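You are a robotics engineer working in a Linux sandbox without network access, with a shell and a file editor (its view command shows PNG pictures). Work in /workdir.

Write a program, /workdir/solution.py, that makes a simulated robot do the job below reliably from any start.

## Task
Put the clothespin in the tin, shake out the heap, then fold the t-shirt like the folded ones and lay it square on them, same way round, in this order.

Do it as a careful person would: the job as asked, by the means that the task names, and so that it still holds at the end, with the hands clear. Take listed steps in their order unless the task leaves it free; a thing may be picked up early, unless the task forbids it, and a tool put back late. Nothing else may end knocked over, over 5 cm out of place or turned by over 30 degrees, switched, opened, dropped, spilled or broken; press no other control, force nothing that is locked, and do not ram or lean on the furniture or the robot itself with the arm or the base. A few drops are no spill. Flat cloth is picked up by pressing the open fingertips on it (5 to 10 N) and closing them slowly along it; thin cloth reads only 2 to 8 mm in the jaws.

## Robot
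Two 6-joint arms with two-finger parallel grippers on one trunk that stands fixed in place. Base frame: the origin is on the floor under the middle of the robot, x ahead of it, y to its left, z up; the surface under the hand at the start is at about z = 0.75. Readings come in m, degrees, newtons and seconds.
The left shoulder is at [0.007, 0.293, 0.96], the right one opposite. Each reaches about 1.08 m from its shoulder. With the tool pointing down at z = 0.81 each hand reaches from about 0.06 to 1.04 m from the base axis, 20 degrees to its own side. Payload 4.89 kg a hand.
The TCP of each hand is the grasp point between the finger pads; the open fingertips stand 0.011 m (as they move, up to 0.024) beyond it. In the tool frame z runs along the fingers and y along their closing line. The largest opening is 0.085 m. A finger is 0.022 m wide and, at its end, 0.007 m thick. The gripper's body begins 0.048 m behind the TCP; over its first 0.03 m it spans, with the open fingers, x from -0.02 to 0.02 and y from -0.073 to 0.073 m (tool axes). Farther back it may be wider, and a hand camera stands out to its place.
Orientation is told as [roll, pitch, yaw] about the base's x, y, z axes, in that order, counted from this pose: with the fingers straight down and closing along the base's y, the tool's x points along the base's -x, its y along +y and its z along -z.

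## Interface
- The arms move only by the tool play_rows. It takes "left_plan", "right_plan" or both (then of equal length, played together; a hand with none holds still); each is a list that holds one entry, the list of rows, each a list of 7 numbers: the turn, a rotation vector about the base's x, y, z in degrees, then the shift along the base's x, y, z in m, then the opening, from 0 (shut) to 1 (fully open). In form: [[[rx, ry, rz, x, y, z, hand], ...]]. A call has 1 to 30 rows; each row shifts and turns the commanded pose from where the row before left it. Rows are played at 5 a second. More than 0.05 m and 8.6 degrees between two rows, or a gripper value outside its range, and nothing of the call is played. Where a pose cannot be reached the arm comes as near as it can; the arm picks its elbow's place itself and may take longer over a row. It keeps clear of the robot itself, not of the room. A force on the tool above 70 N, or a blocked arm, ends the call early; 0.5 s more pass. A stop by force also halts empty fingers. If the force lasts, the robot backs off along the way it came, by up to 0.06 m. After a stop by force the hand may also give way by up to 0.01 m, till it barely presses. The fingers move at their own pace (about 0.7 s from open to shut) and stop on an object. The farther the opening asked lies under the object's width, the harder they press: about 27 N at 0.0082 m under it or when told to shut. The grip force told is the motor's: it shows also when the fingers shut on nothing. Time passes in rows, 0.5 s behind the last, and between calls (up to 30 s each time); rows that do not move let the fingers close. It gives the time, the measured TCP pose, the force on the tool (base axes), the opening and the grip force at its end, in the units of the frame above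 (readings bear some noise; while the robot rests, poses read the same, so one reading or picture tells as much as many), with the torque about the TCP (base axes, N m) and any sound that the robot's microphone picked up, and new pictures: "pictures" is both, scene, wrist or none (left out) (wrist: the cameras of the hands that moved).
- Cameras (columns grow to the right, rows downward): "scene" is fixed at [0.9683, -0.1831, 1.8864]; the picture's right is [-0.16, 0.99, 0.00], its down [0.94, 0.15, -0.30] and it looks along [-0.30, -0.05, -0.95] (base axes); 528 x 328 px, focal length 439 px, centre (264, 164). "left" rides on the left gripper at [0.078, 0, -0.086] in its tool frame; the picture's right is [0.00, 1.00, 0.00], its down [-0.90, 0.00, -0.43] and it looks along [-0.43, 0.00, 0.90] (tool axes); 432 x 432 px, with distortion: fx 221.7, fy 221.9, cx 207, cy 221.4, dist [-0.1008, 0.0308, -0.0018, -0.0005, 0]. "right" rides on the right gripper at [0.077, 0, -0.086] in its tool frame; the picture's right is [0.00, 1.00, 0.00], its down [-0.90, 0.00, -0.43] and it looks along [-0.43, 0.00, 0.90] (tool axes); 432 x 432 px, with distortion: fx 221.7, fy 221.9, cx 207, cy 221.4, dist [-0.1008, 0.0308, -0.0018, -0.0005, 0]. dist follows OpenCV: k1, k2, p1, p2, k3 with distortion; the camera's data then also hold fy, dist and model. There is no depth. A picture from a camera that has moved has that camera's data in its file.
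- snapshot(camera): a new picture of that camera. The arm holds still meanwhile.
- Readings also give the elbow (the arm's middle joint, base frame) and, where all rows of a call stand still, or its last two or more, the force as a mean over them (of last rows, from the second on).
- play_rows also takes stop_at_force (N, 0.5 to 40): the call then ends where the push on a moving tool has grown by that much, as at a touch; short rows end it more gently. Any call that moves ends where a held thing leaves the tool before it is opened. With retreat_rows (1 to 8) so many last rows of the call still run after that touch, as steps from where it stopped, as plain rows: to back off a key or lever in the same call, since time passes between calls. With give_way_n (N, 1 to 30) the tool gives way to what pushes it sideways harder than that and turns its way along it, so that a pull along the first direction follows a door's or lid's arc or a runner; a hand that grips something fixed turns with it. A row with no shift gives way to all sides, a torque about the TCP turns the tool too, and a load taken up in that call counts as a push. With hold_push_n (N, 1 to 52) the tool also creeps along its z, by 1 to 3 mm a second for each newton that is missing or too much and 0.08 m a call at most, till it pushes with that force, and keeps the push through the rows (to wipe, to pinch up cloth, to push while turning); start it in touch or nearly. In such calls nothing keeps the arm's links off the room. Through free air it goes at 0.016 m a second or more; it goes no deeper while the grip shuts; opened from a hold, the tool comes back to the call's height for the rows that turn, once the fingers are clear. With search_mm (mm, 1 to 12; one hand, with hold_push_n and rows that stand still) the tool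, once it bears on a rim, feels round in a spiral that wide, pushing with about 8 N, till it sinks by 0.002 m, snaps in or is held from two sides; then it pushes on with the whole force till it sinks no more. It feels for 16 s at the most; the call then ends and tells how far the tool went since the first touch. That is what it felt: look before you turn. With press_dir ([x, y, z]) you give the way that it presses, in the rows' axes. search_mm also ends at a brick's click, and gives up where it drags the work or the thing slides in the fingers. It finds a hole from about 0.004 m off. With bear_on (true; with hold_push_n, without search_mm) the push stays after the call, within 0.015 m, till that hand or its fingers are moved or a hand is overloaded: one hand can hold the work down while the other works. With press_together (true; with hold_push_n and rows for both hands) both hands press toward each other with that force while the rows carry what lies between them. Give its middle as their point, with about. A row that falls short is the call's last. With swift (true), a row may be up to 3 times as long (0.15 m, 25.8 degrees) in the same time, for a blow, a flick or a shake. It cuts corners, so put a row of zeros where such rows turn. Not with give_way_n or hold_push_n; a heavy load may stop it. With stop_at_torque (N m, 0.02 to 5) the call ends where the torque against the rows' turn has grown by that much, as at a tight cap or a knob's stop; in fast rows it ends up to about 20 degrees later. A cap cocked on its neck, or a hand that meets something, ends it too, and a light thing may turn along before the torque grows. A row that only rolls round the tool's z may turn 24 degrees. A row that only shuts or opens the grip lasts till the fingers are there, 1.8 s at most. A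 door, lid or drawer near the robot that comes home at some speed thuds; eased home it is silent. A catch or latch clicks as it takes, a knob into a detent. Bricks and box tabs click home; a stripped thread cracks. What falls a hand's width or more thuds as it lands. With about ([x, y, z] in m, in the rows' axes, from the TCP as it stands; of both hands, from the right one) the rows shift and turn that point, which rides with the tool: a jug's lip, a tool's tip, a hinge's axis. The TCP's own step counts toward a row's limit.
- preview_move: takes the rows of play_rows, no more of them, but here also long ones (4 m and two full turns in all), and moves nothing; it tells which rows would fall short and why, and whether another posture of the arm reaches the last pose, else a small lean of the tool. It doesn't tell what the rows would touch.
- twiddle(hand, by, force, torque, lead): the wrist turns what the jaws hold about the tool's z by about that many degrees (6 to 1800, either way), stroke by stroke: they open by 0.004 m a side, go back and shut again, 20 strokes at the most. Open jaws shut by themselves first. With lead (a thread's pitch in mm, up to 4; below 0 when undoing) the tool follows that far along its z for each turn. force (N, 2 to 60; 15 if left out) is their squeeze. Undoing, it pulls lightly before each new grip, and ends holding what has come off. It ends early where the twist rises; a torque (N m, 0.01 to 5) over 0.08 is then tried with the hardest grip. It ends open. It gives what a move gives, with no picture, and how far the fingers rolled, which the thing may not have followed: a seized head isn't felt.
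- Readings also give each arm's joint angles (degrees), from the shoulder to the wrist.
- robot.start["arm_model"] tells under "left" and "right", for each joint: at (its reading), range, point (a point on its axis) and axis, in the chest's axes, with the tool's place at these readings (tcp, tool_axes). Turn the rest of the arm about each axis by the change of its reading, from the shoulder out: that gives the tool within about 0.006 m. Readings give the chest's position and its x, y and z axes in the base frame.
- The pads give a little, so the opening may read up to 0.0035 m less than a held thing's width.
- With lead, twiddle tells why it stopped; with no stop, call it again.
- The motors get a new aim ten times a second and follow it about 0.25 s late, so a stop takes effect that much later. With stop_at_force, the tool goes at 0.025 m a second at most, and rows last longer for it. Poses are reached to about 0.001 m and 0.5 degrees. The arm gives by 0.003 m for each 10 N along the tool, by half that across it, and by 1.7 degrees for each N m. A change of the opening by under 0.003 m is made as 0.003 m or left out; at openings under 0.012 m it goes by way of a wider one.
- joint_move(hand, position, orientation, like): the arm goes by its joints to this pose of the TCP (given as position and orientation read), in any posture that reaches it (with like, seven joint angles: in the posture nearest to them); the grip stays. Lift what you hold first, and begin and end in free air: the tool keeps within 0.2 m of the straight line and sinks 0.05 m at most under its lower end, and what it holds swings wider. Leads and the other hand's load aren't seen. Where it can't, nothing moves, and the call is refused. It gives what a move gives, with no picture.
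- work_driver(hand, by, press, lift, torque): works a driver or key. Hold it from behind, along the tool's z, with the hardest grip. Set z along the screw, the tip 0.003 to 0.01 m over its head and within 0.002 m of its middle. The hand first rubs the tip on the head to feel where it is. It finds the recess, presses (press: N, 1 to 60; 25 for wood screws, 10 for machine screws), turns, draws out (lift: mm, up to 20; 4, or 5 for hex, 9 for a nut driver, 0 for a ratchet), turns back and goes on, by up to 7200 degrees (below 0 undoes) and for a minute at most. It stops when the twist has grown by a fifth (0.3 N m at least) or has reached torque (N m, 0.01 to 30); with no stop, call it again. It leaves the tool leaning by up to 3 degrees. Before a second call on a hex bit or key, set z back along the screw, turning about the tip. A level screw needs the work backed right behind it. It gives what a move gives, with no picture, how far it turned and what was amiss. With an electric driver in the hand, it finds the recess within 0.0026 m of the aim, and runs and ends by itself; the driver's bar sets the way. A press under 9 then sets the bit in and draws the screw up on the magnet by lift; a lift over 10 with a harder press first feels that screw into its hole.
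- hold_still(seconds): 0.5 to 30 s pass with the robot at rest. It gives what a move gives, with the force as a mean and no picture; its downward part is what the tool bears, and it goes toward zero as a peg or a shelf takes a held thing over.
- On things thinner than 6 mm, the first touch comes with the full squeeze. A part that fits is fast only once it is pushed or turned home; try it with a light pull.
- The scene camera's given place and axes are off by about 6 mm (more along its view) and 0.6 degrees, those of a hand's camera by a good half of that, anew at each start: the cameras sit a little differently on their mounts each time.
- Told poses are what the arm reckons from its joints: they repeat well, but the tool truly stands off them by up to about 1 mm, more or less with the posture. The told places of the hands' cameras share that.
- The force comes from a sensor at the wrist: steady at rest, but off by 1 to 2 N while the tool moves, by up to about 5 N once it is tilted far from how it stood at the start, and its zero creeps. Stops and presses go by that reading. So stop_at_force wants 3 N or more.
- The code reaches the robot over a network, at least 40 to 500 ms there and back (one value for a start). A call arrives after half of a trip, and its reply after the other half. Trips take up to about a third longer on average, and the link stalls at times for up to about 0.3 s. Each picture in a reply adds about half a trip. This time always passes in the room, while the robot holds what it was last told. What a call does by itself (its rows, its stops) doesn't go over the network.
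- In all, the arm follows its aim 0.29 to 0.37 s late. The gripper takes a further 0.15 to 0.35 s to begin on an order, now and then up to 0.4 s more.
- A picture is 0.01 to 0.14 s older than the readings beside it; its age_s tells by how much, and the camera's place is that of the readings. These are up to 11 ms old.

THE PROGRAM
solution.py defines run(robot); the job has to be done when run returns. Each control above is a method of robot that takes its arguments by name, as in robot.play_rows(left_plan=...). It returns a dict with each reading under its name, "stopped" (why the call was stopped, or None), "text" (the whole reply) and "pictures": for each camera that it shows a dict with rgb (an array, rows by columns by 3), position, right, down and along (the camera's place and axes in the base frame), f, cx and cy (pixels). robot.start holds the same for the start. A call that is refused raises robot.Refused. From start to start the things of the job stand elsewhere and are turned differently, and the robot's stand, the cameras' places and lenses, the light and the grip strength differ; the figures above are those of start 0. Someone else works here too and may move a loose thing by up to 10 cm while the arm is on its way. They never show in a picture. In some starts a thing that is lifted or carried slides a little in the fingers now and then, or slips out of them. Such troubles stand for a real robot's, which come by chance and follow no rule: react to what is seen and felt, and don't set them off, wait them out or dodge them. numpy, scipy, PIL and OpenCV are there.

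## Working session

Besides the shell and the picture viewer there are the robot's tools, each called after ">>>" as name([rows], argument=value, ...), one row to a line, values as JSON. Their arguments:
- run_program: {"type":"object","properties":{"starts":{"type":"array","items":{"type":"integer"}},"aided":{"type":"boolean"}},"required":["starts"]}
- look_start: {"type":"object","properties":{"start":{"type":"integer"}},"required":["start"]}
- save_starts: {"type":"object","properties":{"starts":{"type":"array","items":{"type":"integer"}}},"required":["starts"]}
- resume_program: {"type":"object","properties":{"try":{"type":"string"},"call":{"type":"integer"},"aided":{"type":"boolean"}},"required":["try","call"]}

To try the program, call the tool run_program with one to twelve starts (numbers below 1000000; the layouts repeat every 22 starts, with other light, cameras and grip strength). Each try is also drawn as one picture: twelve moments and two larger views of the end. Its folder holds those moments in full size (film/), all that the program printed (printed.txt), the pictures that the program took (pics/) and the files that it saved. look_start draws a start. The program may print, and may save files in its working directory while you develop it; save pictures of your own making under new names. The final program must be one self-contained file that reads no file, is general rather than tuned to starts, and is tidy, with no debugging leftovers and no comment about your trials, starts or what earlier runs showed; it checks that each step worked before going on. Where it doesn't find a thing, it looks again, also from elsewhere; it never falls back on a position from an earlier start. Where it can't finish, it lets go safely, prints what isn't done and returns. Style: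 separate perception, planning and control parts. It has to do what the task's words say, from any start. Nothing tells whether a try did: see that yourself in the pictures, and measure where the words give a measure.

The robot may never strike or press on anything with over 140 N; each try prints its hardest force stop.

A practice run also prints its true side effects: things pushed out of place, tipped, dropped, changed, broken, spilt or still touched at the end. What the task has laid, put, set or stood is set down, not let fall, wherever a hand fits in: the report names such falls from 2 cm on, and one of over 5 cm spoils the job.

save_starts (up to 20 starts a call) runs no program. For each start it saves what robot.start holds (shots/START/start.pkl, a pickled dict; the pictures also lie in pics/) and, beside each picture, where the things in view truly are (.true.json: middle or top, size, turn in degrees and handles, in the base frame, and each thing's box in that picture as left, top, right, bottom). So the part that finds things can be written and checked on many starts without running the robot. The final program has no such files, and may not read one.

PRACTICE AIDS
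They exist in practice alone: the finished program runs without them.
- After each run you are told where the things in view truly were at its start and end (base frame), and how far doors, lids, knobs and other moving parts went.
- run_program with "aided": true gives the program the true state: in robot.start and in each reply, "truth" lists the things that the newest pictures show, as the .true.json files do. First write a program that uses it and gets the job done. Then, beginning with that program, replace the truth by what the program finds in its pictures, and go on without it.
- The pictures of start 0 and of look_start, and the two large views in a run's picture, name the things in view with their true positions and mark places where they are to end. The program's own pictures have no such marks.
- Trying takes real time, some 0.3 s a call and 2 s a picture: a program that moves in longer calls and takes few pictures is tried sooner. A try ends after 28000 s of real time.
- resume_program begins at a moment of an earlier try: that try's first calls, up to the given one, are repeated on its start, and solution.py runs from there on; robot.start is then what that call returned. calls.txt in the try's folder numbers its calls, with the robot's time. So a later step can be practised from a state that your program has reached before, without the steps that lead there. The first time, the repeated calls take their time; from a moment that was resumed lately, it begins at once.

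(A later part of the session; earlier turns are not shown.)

```bash
cd /workdir; ls; ls work; wc -l work/sol.py; sed -n 1,450p work/sol.py
```

```text
pics
runs
shots
solution.py
start0
work
__pycache__
clutter.py
ed.py
ed1.py
ed2.py
exp.py
fitc.py
fp.py
geo.py
harness.py
kin.py
last.sh
layouts.py
lib.py
m.png
m1.png
m2.png
montage.py
o.png
o2.png
plantest.py
probe.pkl
probe.py
probe2.pkl
probe2.py
q.sh
queue.txt
seq.py
sh.py
sol.py
sol_v1.py
sol_v2.py
sol_v3.py
t1.py
t2.py
t3.py
t4.py
t5.py
t6.py
t7.py
t8.py
t9.py
top.py
variants.txt
wrap_exp.py
wrap_sol.py
zoom.py
1280 work/sol.py
"""Put the clothespin in the tin, shake out the heap, fold the t-shirt and lay it on the pile.

Perception lays the hand cameras' pictures out on the table and measures things there.
Planning turns those measures into routes of the fingertips that both arms can follow.
Control plays the routes and checks the grips. The job, at the end, ties the three together.
Lengths are in metres, angles in degrees, all in the base frame.
"""
import functools
import heapq
import itertools
from collections import namedtuple

import cv2
import numpy as np
from scipy.spatial.transform import Rotation

TABLE = 0.75
OPEN = 0.085
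GRAIN = 0.003    # the spacing of the points that stand for the shirt
SIDE = {"left": 1, "right": -1}
OTHER = {"left": "right", "right": "left"}


class Trouble(Exception):
    """A step did not work out."""


def wrap(angle, period=360):
    return (angle + period / 2) % period - period / 2


def toward(angle):
    return np.array([np.cos(np.radians(angle)), np.sin(np.radians(angle))])


def heading(vector):
    vector = np.asarray(vector)
    return np.degrees(np.arctan2(vector[..., 1], vector[..., 0]))


def distance(a, b):
    return np.linalg.norm(np.asarray(a) - b, axis=-1)


class Axes(namedtuple("Axes", "origin angle")):
    """A frame on the table: s runs along the angle and v to the left of it."""

    def at(self, s, v=0.0):
        return self.origin + s * toward(self.angle) + v * toward(self.angle + 90)

    def local(self, points):
        offset = np.asarray(points) - self.origin
        return offset @ toward(self.angle), offset @ toward(self.angle + 90)


Box = namedtuple("Box", "centre angle length width")


# ---------------------------------------------------------------------------------- perception

class View:
    """A picture as log brightness, redness and blueness relative to the table."""

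    OPEN_FINGERS = [(0, 310), (50, 300), (105, 245), (135, 245), (140, 290), (115, 350),
                    (125, 360), (285, 360), (297, 350), (272, 290), (275, 245), (305, 245),
                    (365, 300), (432, 315), (432, 432), (0, 432)]
    ANY_FINGERS = [(0, 310), (105, 238), (305, 238), (432, 315), (432, 432), (0, 432)]

    def __init__(self, picture, opening=None):
        """The opening is that of the fingers in a hand camera's picture."""
        self.picture = picture
        logs = np.log(cv2.GaussianBlur(picture["rgb"].astype(np.float32), (0, 0), 0.8) + 4)
        red, green, blue = np.moveaxis(logs, 2, 0)
        tones = np.dstack([logs.mean(2), red - green, blue - green])
        self.clear = np.ones(red.shape, np.uint8)
        if opening is not None:
            fingers = self.OPEN_FINGERS if opening > OPEN - 0.004 else self.ANY_FINGERS
            cv2.fillPoly(self.clear, [np.array(fingers)], 0)
        pale = tones[(self.clear > 0) & (abs(tones[..., 1] - 0.1) < 0.16)
                     & (abs(tones[..., 2] + 0.19) < 0.19)]
        if len(pale) < 100:
            raise Trouble("the camera does not see the table")
        bright = pale[pale[:, 0] > np.percentile(pale[:, 0], 90) - 0.25]
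        self.tones = tones - np.median(bright, 0)

    def middle(self):
        """The spot on the table that the camera looks at."""
        position, along = np.array(self.picture["position"]), np.array(self.picture["along"])
        return position[:2] + along[:2] * (position[2] - TABLE) / max(-along[2], 0.7)

    def pixels(self, points):
        camera = self.picture
        offset = points - np.asarray(camera["position"])
        depth = np.maximum(offset @ np.asarray(camera["along"]), 1e-3)
        x = offset @ np.asarray(camera["right"]) / depth
        y = offset @ np.asarray(camera["down"]) / depth
        k1, k2, p1, p2, k3 = camera.get("dist", np.zeros(5))
        r2 = np.minimum(x * x + y * y, 4)
        scale = 1 + r2 * (k1 + r2 * (k2 + r2 * k3))
        x, y = (x * scale + 2 * p1 * x * y + p2 * (r2 + 2 * x * x),
                y * scale + 2 * p2 * x * y + p1 * (r2 + 2 * y * y))
        return ((camera["cx"] + camera["f"] * x).astype(np.float32),
                (camera["cy"] + camera.get("fy", camera["f"]) * y).astype(np.float32))


class Chart:
    """A view laid out on a level square of the given half size, at a height over the table."""

    def __init__(self, view, centre, half, height=0.002, step=0.002):
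        self.step = step
        ticks = np.arange(-half, half, step)
        self.xy = np.stack(np.meshgrid(centre[0] + ticks, centre[1] + ticks, indexing="ij"), -1)
        level = np.full(self.xy.shape[:2], TABLE + height)
        columns, rows = view.pixels(np.dstack([self.xy, level]))
        self.seen = cv2.remap(view.clear, columns, rows, cv2.INTER_NEAREST) > 0
        tones = cv2.remap(view.tones, columns, rows, cv2.INTER_LINEAR,
                          borderMode=cv2.BORDER_REPLICATE)
        self.light, self.red, self.blue = np.moveaxis(tones, 2, 0)

    def disc(self, size):
        return cv2.getStructuringElement(cv2.MORPH_ELLIPSE, (int(size / self.step) | 1,) * 2)

    def morph(self, mask, operation, size):
        return cv2.morphologyEx(mask.astype(np.uint8), operation, self.disc(size)) > 0

    def against_surroundings(self, tone, size=0.06):
        coarse = np.clip(128 + 100 * tone, 0, 255).astype(np.uint8)
        return tone - (cv2.medianBlur(coarse, int(size / self.step) | 1) - 127.5) / 100

    def table(self):
        return self.seen & (self.light > -0.9) & (np.hypot(self.red, self.blue) < 0.13)

    def shirt(self):
        return self.seen & (self.blue - self.red > 0.33) & (self.red < -0.15)

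    def pile(self):
        return (self.seen & (self.red + self.blue > 0.17) & (self.red > 0.05) & (self.red < 0.42)
                & (self.blue > -0.02) & (self.light > -1.1))

    def tin(self):
        return self.seen & (self.red > 0.33) & (self.red + self.blue > 0.42)

    def vacant(self):
        """Bare table, or the shirt: no thing lies there, not even a thin or a pale one."""
        tone = cv2.GaussianBlur(self.light + 2 * self.red, (0, 0), 0.002 / self.step)
        thin = cv2.morphologyEx(tone, cv2.MORPH_BLACKHAT, self.disc(0.014)) > 0.08
        cloth = sum(self.blobs(self.shirt(), 0.005), np.zeros(thin.shape))
        return (self.table() & (self.red + self.blue < 0.1) & ~thin
                | self.morph(cloth, cv2.MORPH_DILATE, 0.04))

    def blobs(self, mask, least_area):
        """The mask's connected parts with their holes filled, the largest first."""
        contours, _ = cv2.findContours(mask.astype(np.uint8), cv2.RETR_EXTERNAL,
                                       cv2.CHAIN_APPROX_SIMPLE)
        for contour in sorted(contours, key=cv2.contourArea, reverse=True):
            if cv2.contourArea(contour) * self.step ** 2 >= least_area:
                yield cv2.drawContours(np.zeros(mask.shape, np.uint8), [contour], 0, 1, -1) > 0

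    def whole(self, blob):
        return self.seen[self.morph(blob, cv2.MORPH_DILATE, 0.012)].all()

    def on_table(self, blob, share):
        ring = (self.morph(blob, cv2.MORPH_DILATE, 0.05) & self.seen
                & ~self.morph(blob, cv2.MORPH_DILATE, 0.02))
        return ring.any() and self.table()[ring].mean() > share

    def box(self, blob):
        centre, (a, b), angle = cv2.minAreaRect(self.xy[blob].astype(np.float32))
        return Box(np.array(centre), angle if a > b else angle + 90, max(a, b), min(a, b))


def glimpses(view, colour, least_area):
    """The middles of the largest patches of a colour on the table, even of half hidden ones."""
    chart = Chart(view, view.middle(), 0.75, 0.02, 0.004)
    blobs = itertools.islice(chart.blobs(colour(chart), least_area), 3)
    return [chart.xy[blob].mean(0) for blob in blobs if chart.on_table(blob, 0.25)]


def find_peg(view, near, half):
    chart = Chart(view, near, half, 0.01)
    warm = chart.seen & (chart.against_surroundings(chart.red - chart.blue) > 0.085)
    for blob in chart.blobs(chart.morph(warm, cv2.MORPH_CLOSE, 0.008), 0.0005):
        box = chart.box(blob)
        if (0.06 < box.length < 0.11 and 0.011 < box.width < 0.04 and chart.whole(blob)
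                and 0 < chart.red[blob].mean() < 0.125 and -0.22 < chart.blue[blob].mean() < -0.04
                and chart.light[blob].mean() > -0.85 and chart.on_table(blob, 0.55)):
            points = chart.xy[blob]
            axis = np.linalg.eigh(np.cov(points.T))[1][:, 1]
            return box._replace(angle=heading(axis))
    return None


def find_tin(view, near, half):
    chart = Chart(view, near, half, 0.03)
    for blob in chart.blobs(chart.morph(chart.tin(), cv2.MORPH_CLOSE, 0.008), 0.006):
        box = chart.box(blob)
        if (0.1 < box.length < 0.17 and 0.07 < box.width < 0.13 and chart.whole(blob)
                and chart.on_table(blob, 0.3)):
            return box
    return None


def shows_peg_in(view, tin):
    chart = Chart(view, tin.centre, 0.08, 0.018, 0.001)
    s, v = Axes(tin.centre, tin.angle).local(chart.xy)
    inside = chart.seen & (abs(s) < tin.length / 2 - 0.012) & (abs(v) < tin.width / 2 - 0.012)
    wood = inside & (chart.red < 0.3) & (chart.blue < 0.02) & (chart.light > -1.1)
    return wood.sum() * chart.step ** 2 > 0.0004


def find_pile(view, near, half, height=0.035):
    """The top folded shirt; the box's angle points to its collar."""
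    chart = Chart(view, near, half, height)
    for blob in chart.blobs(chart.morph(chart.pile(), cv2.MORPH_OPEN, 0.012), 0.022):
        box = chart.box(blob)
        if box.length < 0.3 and chart.whole(blob) and chart.on_table(blob, 0.3):
            box = fit_box(chart.xy[blob], box.angle)
            s, v = Axes(box.centre, box.angle).local(chart.xy)
            seams = np.maximum(-chart.against_surroundings(chart.light, 0.02), 0)
            seams[~blob] = 0.1
            middle = (abs(v) < 0.25 * box.width) & (abs(s) < box.length / 2 - 0.006)
            ahead, behind = (seams[middle & (way * s > 0.2 * box.length)].mean() for way in (1, -1))
            return box._replace(angle=wrap(box.angle + (0 if ahead > behind else 180)))
    return None


def find_shirt(view, near, half, height=0.002):
    """The points that the shirt covers, or None unless all of it is in view."""
    chart = Chart(view, near, half, height, GRAIN)
    for blob in chart.blobs(chart.shirt(), 0.02):
        hue, light = np.median((chart.red + chart.blue)[blob]), np.median(chart.light[blob])
        teal, pale = hue < -0.27, hue > -0.1 and light > -0.25
        if not (teal or pale) and chart.whole(blob) and chart.on_table(blob, 0.15):
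            return chart.xy[blob]
    return None


def edges_across(s, v, stations):
    """The least and the greatest v of the points at each station of s."""
    cuts = [v[abs(s - station) < 0.005] for station in stations]
    return np.array([(cut.min(), cut.max()) if len(cut) else (np.nan, np.nan) for cut in cuts]).T


def fit_box(points, angle, part=(0.1, 0.9)):
    """The box whose long sides follow the outline over the given part of its length."""
    axes = Axes(points.mean(0), angle)
    for _ in range(2):
        s, v = axes.local(points)
        stations = s.min() + np.ptp(s) * np.linspace(*part, 16)
        low, high = edges_across(s, v, stations)
        middle = (low + high) / 2
        slope = np.nanmedian((middle[8:] - middle[:8]) / (stations[8:] - stations[:8]))
        axes = Axes(axes.at(0, np.nanmedian(middle - slope * stations)),
                    axes.angle + np.degrees(np.arctan(slope)))
    width = np.nanmedian(high - low)
    s, v = axes.local(points)
    low, high = edges_across(v, s, width * np.linspace(-0.42, 0.42, 15))
    start, end = np.nanpercentile(low, 25), np.nanpercentile(high, 75)
    return Box(axes.at((start + end) / 2), axes.angle, end - start, width)


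def outermost(points, angle):
    reach = points @ toward(angle)
    return points[reach > reach.max() - 0.002].mean(0)


def corner_heading(points, corner):
    return heading(corner - points[distance(points, corner) < 0.035].mean(0))


def far_ends(points):
    """The two points of the outline that lie farthest apart."""
    hull = cv2.convexHull(points.astype(np.float32))[:, 0]
    spans = distance(hull[:, None], hull)
    return hull[list(np.unravel_index(spans.argmax(), spans.shape))].astype(float)


def third_end(points, ends):
    """The point of the outline that lies farthest from the line through the two ends."""
    return points[abs(Axes(ends[0], heading(ends[1] - ends[0])).local(points)[1]).argmax()]


def area(points):
    return len(points) * GRAIN ** 2


def find_hem(points):
    """Axes in the middle of the hem and its corners, if a whole hem ends the outline."""
    depth, best = 0.09, (0.88, None)
    for angle in range(0, 360, 2):
        s, v = Axes(np.zeros(2), angle).local(points)
        band = v[s < np.percentile(s, 0.5) + depth]
        width = np.ptp(np.percentile(band, [0.5, 99.5]))
        fill = area(band) / (depth * width)
        if 0.29 < width < 0.36 and fill > best[0] and area(points) > 0.07:
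            best = (fill, angle)
    angle = best[1]
    if angle is None:
        return None
    band = points[points @ toward(angle) < (points @ toward(angle)).min() + depth]
    left, right = (outermost(band, angle + side * 135) for side in (1, -1))
    return Axes((left + right) / 2, angle), left, right


def lies_flat(points, body, fullness):
    """Whether the outline is that of a whole shirt: long, full and alike on both sides."""
    s, v = Axes(body.centre, body.angle).local(points)
    top = v[s > body.length / 2 - 0.04]
    return (1.23 < body.length / body.width < 1.45 and abs(top.mean()) < 0.035
            and area(points) > fullness * body.length * body.width)


def shows_print(view, points):
    chart = Chart(view, points.mean(0), 0.3, step=GRAIN)
    cloth = next(chart.blobs(chart.shirt(), 0.012))
    inner = chart.morph(cloth, cv2.MORPH_ERODE, 0.02)
    return (inner & (chart.red > 0.1)).sum() * chart.step ** 2 > 0.001


def shows_edge(view, grip):
    """Whether the cloth still lies where the grip expects it: under it, and not beyond."""
    chart = Chart(view, grip.point, 0.09, grip.thickness)
    s, v = Axes(grip.point, grip.heading).local(chart.xy)
    line = chart.seen & (abs(v) < 0.004)
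    under = ~chart.table()[line & (abs(s) < 0.008)]
    beyond = chart.shirt()[line & (abs(s - grip.depth - 0.03) < 0.008)]
    return under.sum() >= 0.3 * len(under) and beyond.sum() <= 0.7 * len(beyond)


class Floorplan:
    """How much each spot of the table is in the way of the shirt: 1 on things and off the table."""

    def __init__(self, views, centre):
        free, nearest = False, np.inf
        for view in views:
            chart = Chart(view, centre, 0.6, 0.0)
            camera = view.picture["position"]
            far = np.hypot(distance(chart.xy, camera[:2]), camera[2] - TABLE)
            closer = chart.morph(chart.seen, cv2.MORPH_ERODE, 0.02) & (far < nearest)
            free, nearest = np.where(closer, chart.vacant(), free), np.where(closer, far, nearest)
        room = cv2.distanceTransform(free.astype(np.uint8), cv2.DIST_L2, 5)[::4, ::4] * chart.step
        self.xy, self.step = chart.xy[::4, ::4], 4 * chart.step
        self.crowding = np.clip(1 - room / 0.035, 0, 1) ** 2

    def overlap(self, outline, angle):
        """For each spot, the crowded area under the outline (s, v) laid there at this angle."""
        corners = np.array([Axes(np.zeros(2), angle).at(s, v) for s, v in outline]) / self.step
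        half = int(abs(corners).max()) + 1
        stamp = cv2.fillPoly(np.zeros((2 * half + 1,) * 2, np.float32),
                             [np.round(corners[:, ::-1] + half).astype(np.int32)], 1)
        free = cv2.filter2D(1 - self.crowding, -1, stamp, borderType=cv2.BORDER_CONSTANT)
        return (stamp.sum() - free) * self.step ** 2


# ------------------------------------------------------------------------------------ planning
# A pose is an array: the point between the fingertips (x, y, z), the hand's yaw, the lean of
# the fingers as a level vector (two numbers), and the opening.

YAW, LEAN, GAP = 3, slice(4, 6), 6
DOWN = Rotation.from_matrix(np.diag([-1.0, 1.0, -1.0]))
CAMERA = np.array([0.078, 0, -0.086])
CLEAR = 0.15


def pose(xy, height, yaw=0.0, lean=(0, 0), gap=OPEN):
    return np.array([xy[0], xy[1], TABLE + height, yaw, lean[0], lean[1], gap], float)


def moved(start, shift=(0, 0), up=0.0, gap=None):
    result = start + [shift[0], shift[1], up, 0, 0, 0, 0]
    if gap is not None:
        result[..., GAP] = gap
    return result


def raised(start, gap=None):
    return moved(start, up=max(0, TABLE + CLEAR - start[2]), gap=gap)


def tip_lead(gap):
    """How far the fingertips stand beyond the TCP; they swing forward as they shut."""
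    link = 0.05715
    return 0.024 - link + np.sqrt(link ** 2 - (gap / 2 - 0.0055) ** 2)


def tool_frames(poses):
    """The TCP positions and the rotations of an array of poses."""
    zero = np.zeros(len(poses))
    tilt = Rotation.from_rotvec(np.c_[poses[:, 5], -poses[:, 4], zero], degrees=True)
    turns = tilt * Rotation.from_rotvec(np.c_[zero, zero, poses[:, YAW]], degrees=True) * DOWN
    return poses[:, :3] - turns.apply([0, 0, 1]) * tip_lead(poses[:, GAP:]), turns


def arm_base(hand):
    return np.array([0.06, 0.42 * SIDE[hand]])


def unwound(hand, xy, yaw):
    """The same yaw, counted within the turn that the wrist has there."""
    ahead = heading(np.asarray(xy) - arm_base(hand))
    return ahead + wrap(yaw - ahead)


class Postures:
    """How an arm stands at each of an array of poses."""

    UPPER, FORE, OFFSET, WRIST, HAND = 0.425, 0.3922, 0.134, 0.0997, 0.2423

    def __init__(self, hand, poses):
        side, up = SIDE[hand], np.array([0, 0, 1.0])
        tcp, turns = tool_frames(poses)
        x, y, z = np.moveaxis(turns.as_matrix(), 2, 0)
        base = np.append(arm_base(hand), 0.96)
        wrist = tcp - self.HAND * z
        radius = np.maximum(distance(wrist[:, :2], base[:2]), self.OFFSET)
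        swing = np.radians(heading(wrist - base)) + side * np.arcsin(self.OFFSET / radius)
        ahead = np.c_[np.cos(swing), np.sin(swing), np.zeros(len(poses))]
        inward = side * np.cross(ahead, up)
        link = side * np.cross(inward, z)
        link /= np.linalg.norm(link, axis=1, keepdims=True)
        knuckle = wrist - self.WRIST * link
        out, rise = ((knuckle - base) * ahead).sum(1), knuckle[:, 2] - base[2]
        stretch = np.hypot(out, rise)
        cosine = (stretch ** 2 + self.UPPER ** 2 - self.FORE ** 2) / (2 * stretch * self.UPPER)
        shoulder = np.arctan2(out, rise) - np.arccos(np.clip(cosine, -1, 1))
        elbow = base + self.UPPER * (np.sin(shoulder)[:, None] * ahead
                                     + np.cos(shoulder)[:, None] * up)
        self.roll = np.degrees(np.arctan2((np.cross(link, x) * z).sum(1), -(link * x).sum(1)))
        aside, camera = self.OFFSET * inward, tcp + 0.075 * x - 0.095 * z
        base = base + 0 * tcp
        self.limbs = [(base - 0.12 * up, base, 0.07, 3), (base, base + aside, 0.065, 3),
                      (base + aside, base + aside, 0.07, 1),
                      (0.7 * base + 0.3 * elbow + aside, elbow + aside, 0.1, 6), (elbow, knuckle - aside, 0.05, 8),
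                      (knuckle - aside, knuckle, 0.05, 3), (knuckle, wrist, 0.05, 3),
                      (wrist, tcp - 0.07 * z, 0.045, 5), (camera, camera, 0.03, 1),
                      (tcp - 0.04 * (z + y), tcp - 0.04 * (z - y), 0.025, 2)]
        lowest = np.minimum(knuckle[:, 2] - 0.07, camera[:, 2] - 0.038)
        lowest = np.minimum(lowest, tcp[:, 2] - 0.04 * (z[:, 2] + abs(y[:, 2])) - 0.025)
        rearmost = np.minimum(tcp[:, 0] - 0.04 * z[:, 0] - 0.05 * abs(y[:, 0]), wrist[:, 0] + 0.06)
        self.at_trunk = (rearmost < 0.18) & (abs(tcp[:, 1]) < 0.3)
        self.fits = ((stretch > 0.185) & (stretch < 0.81) & (shoulder > np.radians(-25))
                     & (distance(tcp[:, :2], base[:, :2]) > 0.24) & (abs(self.roll) < 168)
                     & (lowest > TABLE) & ~self.at_trunk)

    def balls(self):
        centres = [a + (b - a) * t for a, b, _, n in self.limbs for t in np.linspace(0, 1, n)]
        return np.stack(centres, 1), np.array([r for _, _, r, n in self.limbs for _ in range(n)])
```

```bash
cd /workdir; sed -n 450,900p work/sol.py
```

```text
def clearances(one, other):
    """The room between two arms at each of the postures that they go through together."""
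    (a, radii_a), (b, radii_b) = one.balls, other.balls
    return (distance(a[:, :, None], b[:, None]) - radii_a[:, None] - radii_b).min((1, 2))


def eased(hand, poses):
    """The poses, leant outward or inward as little as brings them in reach; None if none does."""
    poses = np.array(poses, float)
    postures = Postures(hand, poses)
    short = ~postures.fits
    if short.any():
        outward = poses[short, :2] - arm_base(hand)
        radius = np.linalg.norm(outward, axis=1, keepdims=True)
        utmost = outward / radius * np.where(radius > 0.55, 72, -45)
        utmost[postures.at_trunk[short]] = (-40, 0)
        shares = np.linspace(0, 1, 37)[:, None, None]
        trials = np.repeat(poses[None, short], len(shares), 0)
        trials[..., LEAN] += shares * (utmost - trials[..., LEAN])
        fits = Postures(hand, trials.reshape(-1, 7)).fits.reshape(len(shares), -1)
        if not fits.any(0).all():
            return None
        poses[short] = trials[fits.argmax(0), np.arange(short.sum())]
    return poses if (abs(np.diff(Postures(hand, poses).roll)) < 180).all() else None


def nudged(hand, poses):
    """The poses eased into reach, or as they are if that cannot be done."""
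    within = eased(hand, poses)
    return np.array(poses) if within is None else within


def straight(start, end, count):
    return start + (end - start) * np.linspace(0, 1, count + 1)[1:, None]


def rest_pose(hand, clear_of=None):
    """A place to wait, out of the way of work at the given spot."""
    y = 0.4 if clear_of is None else np.clip(SIDE[hand] * clear_of[1] + 0.55, 0.3, 0.9)
    return pose((0.52, SIDE[hand] * y), 0.3)


def plan_leg(now, goals):
    """Routes up, across and down to the goals, or None if the arms would be in each other's way."""
    routes = {}
    for hand, end in goals.items():
        start = now[hand]
        near = distance(start[:2], end[:2]) < 0.04
        first, last = (start, end) if near else (raised(start), raised(end))
        routes[hand] = eased(hand, np.vstack([start, first, straight(first, last, 16), end]))
        if routes[hand] is None:
            return None
    room = clearances(*(Postures(hand, routes.get(hand, now[hand][None])) for hand in SIDE))
    if room.min() < min(0.01, room[0] - 0.004, room[-1] - 0.004):
        return None
    return {hand: route[1:] for hand, route in routes.items()}


def plan_travel(now, goals):
    """Yields ways to the goals as lists of legs; a hand steps aside first where that is needed."""
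    def stations(hand):
        aside = [rest_pose(hand, (0, SIDE[hand] * y)) for y in (-0.15, 0.25)]
        drawn = moved(raised(now[hand]), (0, 0.25 * SIDE[hand]))
        return [goals[hand], drawn, moved(drawn, up=0.15), *aside]

    queue = [(now, [])]
    for start, legs in queue:
        last = plan_leg(start, goals)
        if last:
            yield legs + [last]
        for hand in SIDE if len(legs) < 3 else ():
            if not legs or hand not in legs[-1]:
                for station in stations(hand):
                    leg = plan_leg(start, {hand: station})
                    if leg:
                        queue.append(({**start, hand: leg[hand][-1]}, legs + [leg]))


def thinned(start, routes):
    """The routes without the poses that a swift row can skip."""
    last, keep = dict(start), []
    count = len(next(iter(routes.values())))
    for index in range(count):
        ahead = [abs(route[min(index + 1, count - 1)] - last[hand])
                 for hand, route in routes.items()]
        needed = index in (0, count - 2, count - 1) or any(
            np.linalg.norm(change[:3]) > 0.1 or np.linalg.norm(change[3:6]) > 20
            for change in ahead)
        if needed and any(abs(routes[hand][index] - last[hand]).max() > 1e-3 for hand in routes):
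            keep.append(index)
            last = {hand: route[index] for hand, route in routes.items()}
    return {hand: route[keep or [-1]] for hand, route in routes.items()}


def plan_look(target, height, hands=SIDE):
    """A hand and a pose whose camera looks at the target from as nearly above as it reaches."""
    options = []
    for hand in hands:
        outward = toward(heading(target - arm_base(hand)))
        shifts = np.arange(-0.3, 0.45, 0.02)
        poses = np.array([pose(target - shift * outward, height, 0, outward * np.degrees(
            np.arctan2(shift, height)) - [7, 0]) for shift in shifts])
        poses[:, :3] += tool_frames(poses)[1].apply([0, 0, tip_lead(OPEN)] - CAMERA)
        cost = abs(shifts) + 0.1 * distance(target, arm_base(hand))
        options += [(c, hand, p) for c, p, fits in zip(cost, poses, Postures(hand, poses).fits)
                    if fits]
    return min(options, key=lambda option: option[0])[1:] if options else None


def strain(hand, spots):
    """How awkward the spots are for a hand: too far, or too near a shoulder or the trunk."""
    own, other = distance(spots, arm_base(hand)), distance(spots, arm_base(OTHER[hand]))
    excesses = ((own - 0.9) / 0.1, (0.36 - own) / 0.06, (0.3 - other) / 0.06,
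                (0.26 - spots[..., 0]) / 0.05)
    return sum(np.maximum(excess, 0) ** 3 for excess in excesses)


def choose_site(floorplan, half_outline, pairs, ahead):
    """Where to lay the hem: the outline on free table, and each pair of spots easy to reach."""
    outline = half_outline + [(s, -v) for s, v in reversed(half_outline)]
    sites = []
    for turn in range(-30, 31, 5):
        axes = Axes(floorplan.xy, ahead + turn)
        cost = floorplan.overlap(outline, axes.angle) / 0.0005 + (turn / 20) ** 2
        for first, second in pairs:
            cost = cost + np.minimum(*(
                np.max([strain(hand, axes.at(*spot)) for spot in first], 0)
                + np.max([strain(OTHER[hand], axes.at(*spot)) for spot in second], 0)
                for hand in SIDE))
        best = np.unravel_index(cost.argmin(), cost.shape)
        sites.append((cost[best], Axes(floorplan.xy[best], axes.angle)))
    return [site for _, site in sorted(sites, key=lambda site: site[0])]


# A grip: the inner finger stands at the point, which lies `depth` inside the cloth's edge; the
# outer one starts beyond the edge, in the way of the heading, or turned from it by one of turns.
Grip = namedtuple("Grip", "point heading depth turns thickness", defaults=((0,), 0.0))
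# A route: where the fingertips take the pinched cloth. Its yaws are headings of the grip, and
# `keeps` tells for each pose how much of the grip's turn is added to them.
Route = namedtuple("Route", "poses keeps")
Move = namedtuple("Move", "grip hover touch shut carry leave")

PINCH_LEANS = (0, 10, -10, 20, -20, 28, -28, 35, -35, 42, -42, 48, -48)


def waiting_pose(hand, move):
    """Where a hand waits while the other one makes the move."""
    return rest_pose(hand, max([move.hover, *move.carry], key=lambda p: SIDE[hand] * p[1]))


def leaving(carry, gap):
    """The fingers open while they draw on along the last step, so that the pinch falls flat."""
    way = toward(heading(carry[-1] - carry[-2]))
    return [moved(carry[-1], s * way, up, gap) for s, up in
            ((0.003, 0.002), (0.006, 0.003), (0.01, 0.004), (0.03, 0.035), (0.03, 0.1))]


def pinch_options(hand, grip, route):
    """The ways in which a hand can pinch at the grip and follow the route, with their costs."""
    choices = sorted(((turn / 25) ** 2 + (lean / 25) ** 2 + 2 * (1 - slant), turn, lean, flip, slant)
                     for turn in grip.turns for lean in PINCH_LEANS for flip in (90, -90)
                     for slant in ((1, 0) if route.poses[:, LEAN].any() else (1,)))
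    gap = grip.depth + 0.016
    for cost, turn, lean, flip, slant in choices:
        outward = grip.heading + turn
        yaw = unwound(hand, grip.point, outward + flip)
        height = grip.thickness + 0.011 * abs(np.sin(np.radians(lean)))
        shut = pose(grip.point, height, yaw, lean * toward(outward + 90), 0)
        touch = moved(shut, toward(outward) * gap / 2, gap=gap)
        if not Postures(hand, np.array([touch, shut])).fits.all():
            continue
        carry = route.poses.copy()
        carry[:, YAW] += yaw - outward + turn * route.keeps
        carry[:, LEAN] *= slant
        carry[:, LEAN] += shut[LEAN] * np.maximum(1 - np.arange(1, len(carry) + 1) / 6, 0)[:, None]
        leave = leaving(carry, grip.depth + 0.003)
        poses = eased(hand, [moved(touch, up=0.08), touch, shut, *carry, *leave])
        if poses is not None:
            move = Move(grip, poses[0], touch, shut, poses[3:-len(leave)], poses[-len(leave):])
            cost += (distance(move.carry[:, LEAN], carry[:, LEAN]).max() / 50) ** 2
            yield cost, move, Postures(hand, poses)


def plan_pinches(tasks, orders=None, count=8):
    """Shares out one or two (grip, route) tasks; yields (cost, {hand: move}), the best first."""
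    def shared(order):
        bias = sum(0.3 * distance(task[0].point, arm_base(h)) for h, task in zip(order, tasks))
        options = [list(itertools.islice(pinch_options(hand, *task), 50))
                   for hand, task in zip(order, tasks)]
        for choice in sorted(itertools.product(*options), key=lambda c: sum(o[0] for o in c)):
            costs, moves, postures = zip(*choice)
            if len(moves) == 1 or clearances(*postures).min() > 0.005:
                yield bias + sum(costs), dict(zip(order, moves))

    orders = orders or itertools.permutations(SIDE, len(tasks))
    return itertools.islice(heapq.merge(*map(shared, orders), key=lambda plan: plan[0]), count)


def fold_route(grip, crease, landing):
    """An arc that takes the grip over to its mirror image; the crease's s points to the grip."""
    radius, along = crease.local(grip.point)
    shares = np.linspace(0, 1, 7)[1:]
    poses = [pose(crease.at(radius * np.cos(np.pi * t), along),
                  0.004 + (landing - 0.004) * t + 0.75 * radius * np.sin(np.pi * t),
                  grip.heading, 30 * t * toward(crease.angle), 0) for t in shares]
    return Route(np.array(poses), 1 - 2 * shares)


def lay_route(grip, site, v, outward, profile, slack=0.0):
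    """Up from the grip, then along the site through the profile's (s, height, lean)."""
    yaw = grip.heading + wrap(outward - grip.heading)
    poses = [pose(site.at(s, v), height, yaw, lean * toward(site.angle), 0)
             for s, height, lean in profile]
    poses[0][:2] = site.at(profile[0][0], v - np.sign(v) * slack / 2)
    lift = pose(grip.point, 0.06, grip.heading, gap=0)
    rise = straight(lift, poses[0], 4)[:3]
    rise[:, 2] += (poses[0][2] - lift[2]) * np.array([0.2, 0.25, 0.2])
    return Route(np.vstack([lift, rise, poses]), np.r_[1, 0.75, 0.5, 0.25, np.zeros(len(poses))])


HANG = 4    # the pose of a lay route at which the cloth hangs free

# The shirt is laid out twice. Hung from the sleeves and drawn forward, it shows its hem;
# hung from the hem and drawn back, it lies flat. Outlines and spots are (s, v) from the hem.
SLEEVE_SPAN = 0.38
SLEEVE_PROFILE = [(0.0, 0.43, 0), (-0.1, 0.33, 0), (-0.09, 0.26, 0), (0.07, 0.07, 0),
                  (0.22, 0.02, 0)]
SLEEVE_OUTLINE = [(-0.08, 0.17), (0.1, 0.17), (0.16, 0.238), (0.24, 0.238)]
SLEEVE_SPOTS = [([(-0.1, 0.2), (0.22, 0.2)], [(-0.1, -0.2), (0.22, -0.2)])]
FLAT_OUTLINE = [(-0.015, 0.09), (-0.005, 0.165), (0.23, 0.165), (0.29, 0.225), (0.34, 0.22), (0.42, 0.15)]
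FLAT_SPOTS = [([(0.03, 0.145), (0.4, 0.145)], [(0.03, -0.145), (0.4, -0.145)]),
              ([(0.03, 0.135)], [(0.31, 0.195), (0.31, -0.01)]),
              ([(0.03, -0.135)], [(0.31, -0.195), (0.31, 0.01)]),
              ([(0.39, 0.07), (-0.025, 0.07)], [(0.39, -0.07), (-0.025, -0.07)])]


def hem_profile(far):
    return [(0.3, 0.46, 0), (far, 0.42, 0), (0.33, 0.31, 0), (0.19, 0.17, 5), (0.1, 0.075, 15),
            (0.03, 0.014, 25)]


def corner_grip(points, corner, depth=0.036):
    outward = corner_heading(points, corner)
    return Grip(corner - depth * toward(outward), outward, depth, (0, 15, -15, 30, -30, 45, -45),
                0.002)


def plan_hang_by_ends(points, ends, floorplan):
    """Two ends of the cloth go up, and it is drawn out on the free part of the table."""
    grips = [corner_grip(points, end) for end in sorted(ends, key=lambda end: -end[1])]
    slack = max(0.02, SLEEVE_SPAN - 0.04 - distance(grips[0].point, grips[1].point))
    for site in choose_site(floorplan, SLEEVE_OUTLINE, SLEEVE_SPOTS, 0)[:5]:
        tasks = [(grip, lay_route(grip, site, side * SLEEVE_SPAN / 2, site.angle + side * 90,
                                  SLEEVE_PROFILE, slack)) for grip, side in zip(grips, (1, -1))]
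        yield from plan_pinches(tasks, [("left", "right")], 5)


def plan_tug(points, floorplan):
    """One hand pulls an end toward the free table, so that the other hand can get at it."""
    goal = choose_site(floorplan, SLEEVE_OUTLINE, SLEEVE_SPOTS, 0)[0].at(0.05)
    grip = corner_grip(points, min(far_ends(points), key=lambda end: distance(end, goal)))
    way = toward(heading(goal - grip.point))
    poses = [pose(grip.point + s * way, 0.02, grip.heading, gap=0) for s in (0.02, 0.14, 0.27)]
    return plan_pinches([(grip, Route(np.array(poses), np.ones(3)))])


def plan_hang_by_hem(hem, corners, face_up, floorplan):
    """The hem goes up by its corners, and the shirt is laid flat on its face."""
    grips = [Grip(corner + Axes(np.zeros(2), hem.angle).at(0.03, -side * 0.016), hem.angle + 180,
                  0.03, tuple(-side * turn for turn in (0, 15, 30, 45)))
             for corner, side in zip(corners, (1, -1))]
    half = distance(grips[0].point, grips[1].point) / 2
    sides = (-1, 1) if face_up else (1, -1)
    for ahead in (0, 180):
        order = [("left" if side * toward(ahead)[0] > 0 else "right") for side in sides]
        for site in choose_site(floorplan, FLAT_OUTLINE, FLAT_SPOTS, ahead)[:5]:
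            for far in (0.47, 0.44, 0.41, 0.38):
                outward = site.angle + (0 if face_up else 180)
                tasks = [(grip, lay_route(grip, site, side * half, outward, hem_profile(far), 0.02))
                         for grip, side in zip(grips, sides)]
                yield from plan_pinches(tasks, [order], 3)


def plan_side_fold(points, body, side, half_width):
    """What lies beyond the half width on this side of the body's axes is turned in."""
    crease = Axes(body.at(0, side * half_width), body.angle + side * 90)
    flap = points[crease.local(points)[0] > 0.012]
    corner, cuff = (outermost(flap, crease.angle + side * turn) for turn in (60, -15))
    inward, up = -toward(crease.angle), toward(body.angle)
    grips = [Grip(corner + 0.027 * inward + 0.022 * up, crease.angle, 0.027,
                  tuple(side * turn for turn in (0, 15, 30, 45, -15))),
             Grip(cuff + 0.029 * inward, crease.angle, 0.029, (0, 15, -15, 30, -30))]
    if distance(corner, cuff) < 0.1 or crease.local(corner)[0] < 0.04:
        grips = grips[1:]
    tasks = [(grip, fold_route(grip, crease, 0.016)) for grip in grips]
    if len(tasks) > 1 and not ONE_HAND:
        yield from plan_pinches(tasks)
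    yield from plan_pinches(tasks[:1])


def plan_cross_fold(points, strip, length):
    """The shoulders go over onto the hem, so that the chest lies on top at this length."""
    axes = Axes(strip.centre, strip.angle)
    crease = Axes(axes.at(strip.length / 2 - length - 0.008), strip.angle)
    s, v = axes.local(points)
    (low,), (high,) = edges_across(s, v, [strip.length / 2 - 0.045])

    def task(across, turns):
        top = s[abs(v - across) < 0.006].max()
        grip = Grip(axes.at(top - 0.028, across), strip.angle, 0.028, turns, 0.002)
        return grip, fold_route(grip, crease, 0.022)

    yield from plan_pinches([task(min(high, strip.width / 2) - 0.022, (0, 15, 30, 45, 60)),
                             task(max(low, -strip.width / 2) + 0.022, (0, -15, -30, -45, -60))],
                            count=12)
    yield from plan_pinches([task(0, (0, 20, -20, 40, -40))])


def plan_twist(packet, goal):
    """A hand and the poses in which its open fingertips turn the packet round to the goal."""
    turn = 1.04 * wrap(goal.angle - packet.angle)
    options = []
    for hand, flip, by in itertools.product(SIDE, (90, -90), (turn, turn - np.sign(turn) * 374)):
        yaw = unwound(hand, packet.centre, packet.angle + flip)
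        start, end = pose(packet.centre, 0, yaw, gap=0.08), pose(goal.origin, 0, yaw + by, gap=0.08)
        poses = np.vstack([start, straight(start, end, 6)])
        postures = Postures(hand, poses)
        if postures.fits.all() and (abs(np.diff(postures.roll)) < 180).all():
            cost = (abs(by) / 90 + abs(postures.roll).max() / 200
                    + 2 * distance(goal.origin, arm_base(hand)))
            options.append((cost, hand, poses))
    if not options:
        raise Trouble("no hand can turn the folded shirt")
    return min(options, key=lambda option: option[0])[1:]


def plan_swing(packet, goal):
    """One hand takes the packet by an edge and, as a trailer is drawn, swings it to the goal."""
    drawbar, depth = 0.14, 0.04
    source = Axes(packet.centre, packet.angle)
    turn = wrap(goal.angle - packet.angle)
    plans = []
    for by in (turn, turn - np.sign(turn) * 360):
        if abs(by) > 215:
            continue
        if VARIANT[0] == "side":
            side = np.sign(by)
            grip = Grip(source.at(-0.01, side * (packet.width / 2 - depth)),
                        packet.angle + side * 90, depth, (0, 10, -10, 20, -20), 0.002)
            end = goal.at(-0.01, side * (packet.width / 2 - depth + 0.008))
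        else:
            grip = Grip(source.at(depth - packet.length / 2), packet.angle + 180, depth,
                        (0, 10, -10, 20, -20), 0.002)
            end = goal.at(depth - 0.008 - packet.length / 2)
        first = grip.point - (drawbar - 0.008) * toward(grip.heading)
        last = end - (drawbar + 0.02) * toward(grip.heading + by)
        poses = [pose(first + (last - first) * t + drawbar * toward(grip.heading + by * t), 0.022,
                      grip.heading + by * t, gap=0) for t in np.linspace(0, 1, 9)]
        poses.append(pose(end, 0.018, grip.heading + by, gap=0))
        plans.append(plan_pinches([(grip, Route(np.array(poses), np.ones(len(poses))))]))
    return heapq.merge(*plans, key=lambda plan: plan[0])


# The packet is peeled up by its fold and brushed down on the pile: (s, height, lean) of the grip.
PEEL_PROFILE = [(0.0, 0.04, 5), (0.02, 0.1, 8), (0.07, 0.18, 8), (0.1, 0.27, 8)]
STACK_PROFILE = [(0.21, 0.228, 8), (0.21, 0.2, 8), (0.13, 0.15, 8), (0.045, 0.07, 10),
                 (0, 0.02, 25)]
SIDE_PEEL = [(0.0, 0.04, 0), (-0.01, 0.1, 0), (-0.02, 0.18, 0)]
SIDE_STACK = [(0.19, 0.14, 0), (0.11, 0.135, 0), (0.04, 0.09, 0), (0.0, 0.05, 0), (-0.018, 0.022, 0)]
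VARIANT = ("twist", "fold")
ONE_HAND = False


def plan_stacking(packet, pile, top):
    """One hand lifts the packet by the middle of its fold and lays it on the pile, collar first."""
    depth = 0.04
    source, target = Axes(packet.centre, packet.angle), Axes(pile.centre, pile.angle)
    if VARIANT[1] == "fold":
        off, inset, peel, stack = 180, packet.length / 2 - depth, PEEL_PROFILE, STACK_PROFILE
    else:
        off = -90 * np.sign(target.local(packet.centre)[1])
        inset, peel, stack = packet.width / 2 - depth, SIDE_PEEL, SIDE_STACK
        source, target = Axes(source.at(-0.01), source.angle), Axes(target.at(-0.01), target.angle)
    a = Axes(source.origin + inset * toward(packet.angle + off), packet.angle + off - 180)
    b = Axes(target.origin + (inset + 0.012) * toward(pile.angle + off),
             a.angle + wrap(pile.angle - packet.angle))
    grip = Grip(a.origin, a.angle + 180, depth, (0, 10, -10, 20, -20), 0.002)
    up, down = ([pose(axes.at(s), level + height, axes.angle + 180, lean * toward(axes.angle), 0)
                 for s, height, lean in profile]
                for axes, level, profile in ((a, 0, peel), (b, top, stack)))
    poses = np.vstack([up, straight(up[-1], down[0], 3), down[1:]])
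    return plan_pinches([(grip, Route(poses, np.ones(len(poses))))])


def plan_peg(peg, tin):
    """A hand, its pose round the peg, and its pose with the peg lying along the tin."""
    options = []
    for hand, flip, lean in itertools.product(SIDE, (0, 180), (0, 10, -10, 20, -20, 30, -30)):
        yaw = unwound(hand, peg.centre, peg.angle + flip)
        turn = wrap(tin.angle - yaw, 180)
        for twist in (turn, turn - np.sign(turn) * 180):
            take = pose(peg.centre, 0.003 + 0.011 * abs(np.sin(np.radians(lean))), yaw,
                        lean * toward(yaw), 0.05)
            put = pose(tin.centre, take[2] - TABLE + 0.006, yaw + twist,
                       lean * toward(yaw + twist), 0)
            path = np.vstack([take, straight(moved(take, up=0.06), moved(put, up=0.06), 4), put])
            postures = Postures(hand, path)
            if postures.fits.all() and (abs(np.diff(postures.roll)) < 180).all():
                cost = abs(lean) / 10 + abs(twist) / 90 + distance(tin.centre, arm_base(hand))
                options.append((cost + abs(yaw) / 200, hand, take, put))
    if not options:
        raise Trouble("no hand reaches both the clothespin and the tin")
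    return min(options, key=lambda option: option[0])[1:]


# ------------------------------------------------------------------------------------- control

GIVE = 0.00043    # how far a hand that presses on the table gives for each newton
FLAP = [(0.07, 0), (0.07, 0), (-0.07, 0), (-0.07, 0)] * 3 + [(0, 0)] * 5
BOUNCE = [(0, -0.09), (0, -0.09), (0, 0), (0, 0)] * 2


class Arms:
    """Plays routes on the robot and keeps track of where the hands were sent."""

    def __init__(self, robot):
        self.robot = robot
        self.reply = robot.start
        self.sent = {hand: self.measured(hand, self.opening(hand)) for hand in SIDE}

    def opening(self, hand):
        return min(self.reply[hand + "_opening"], OPEN)

    def force(self, hand):
        return np.array(self.reply[hand + "_force"])

    def measured(self, hand, gap):
        turn = Rotation.from_euler("xyz", self.reply[hand + "_orientation"], degrees=True)
        along = turn.apply([0, 0, -1])
        lean = toward(heading(along)) * np.degrees(np.arccos(np.clip(-along[2], -1, 1)))
        level = Rotation.from_rotvec([-lean[1], lean[0], 0], degrees=True) * turn
        tip = self.reply[hand + "_position"] + along * tip_lead(gap)
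        yaw = unwound(hand, tip[:2], heading(level.apply([1, 0, 0])))
        return np.r_[tip, yaw, lean, gap]

    def view(self, hand):
        picture = self.robot.snapshot(camera=hand)["pictures"][hand]
        return View(picture, self.opening(hand))

    def rows(self, routes, step, turn):
```

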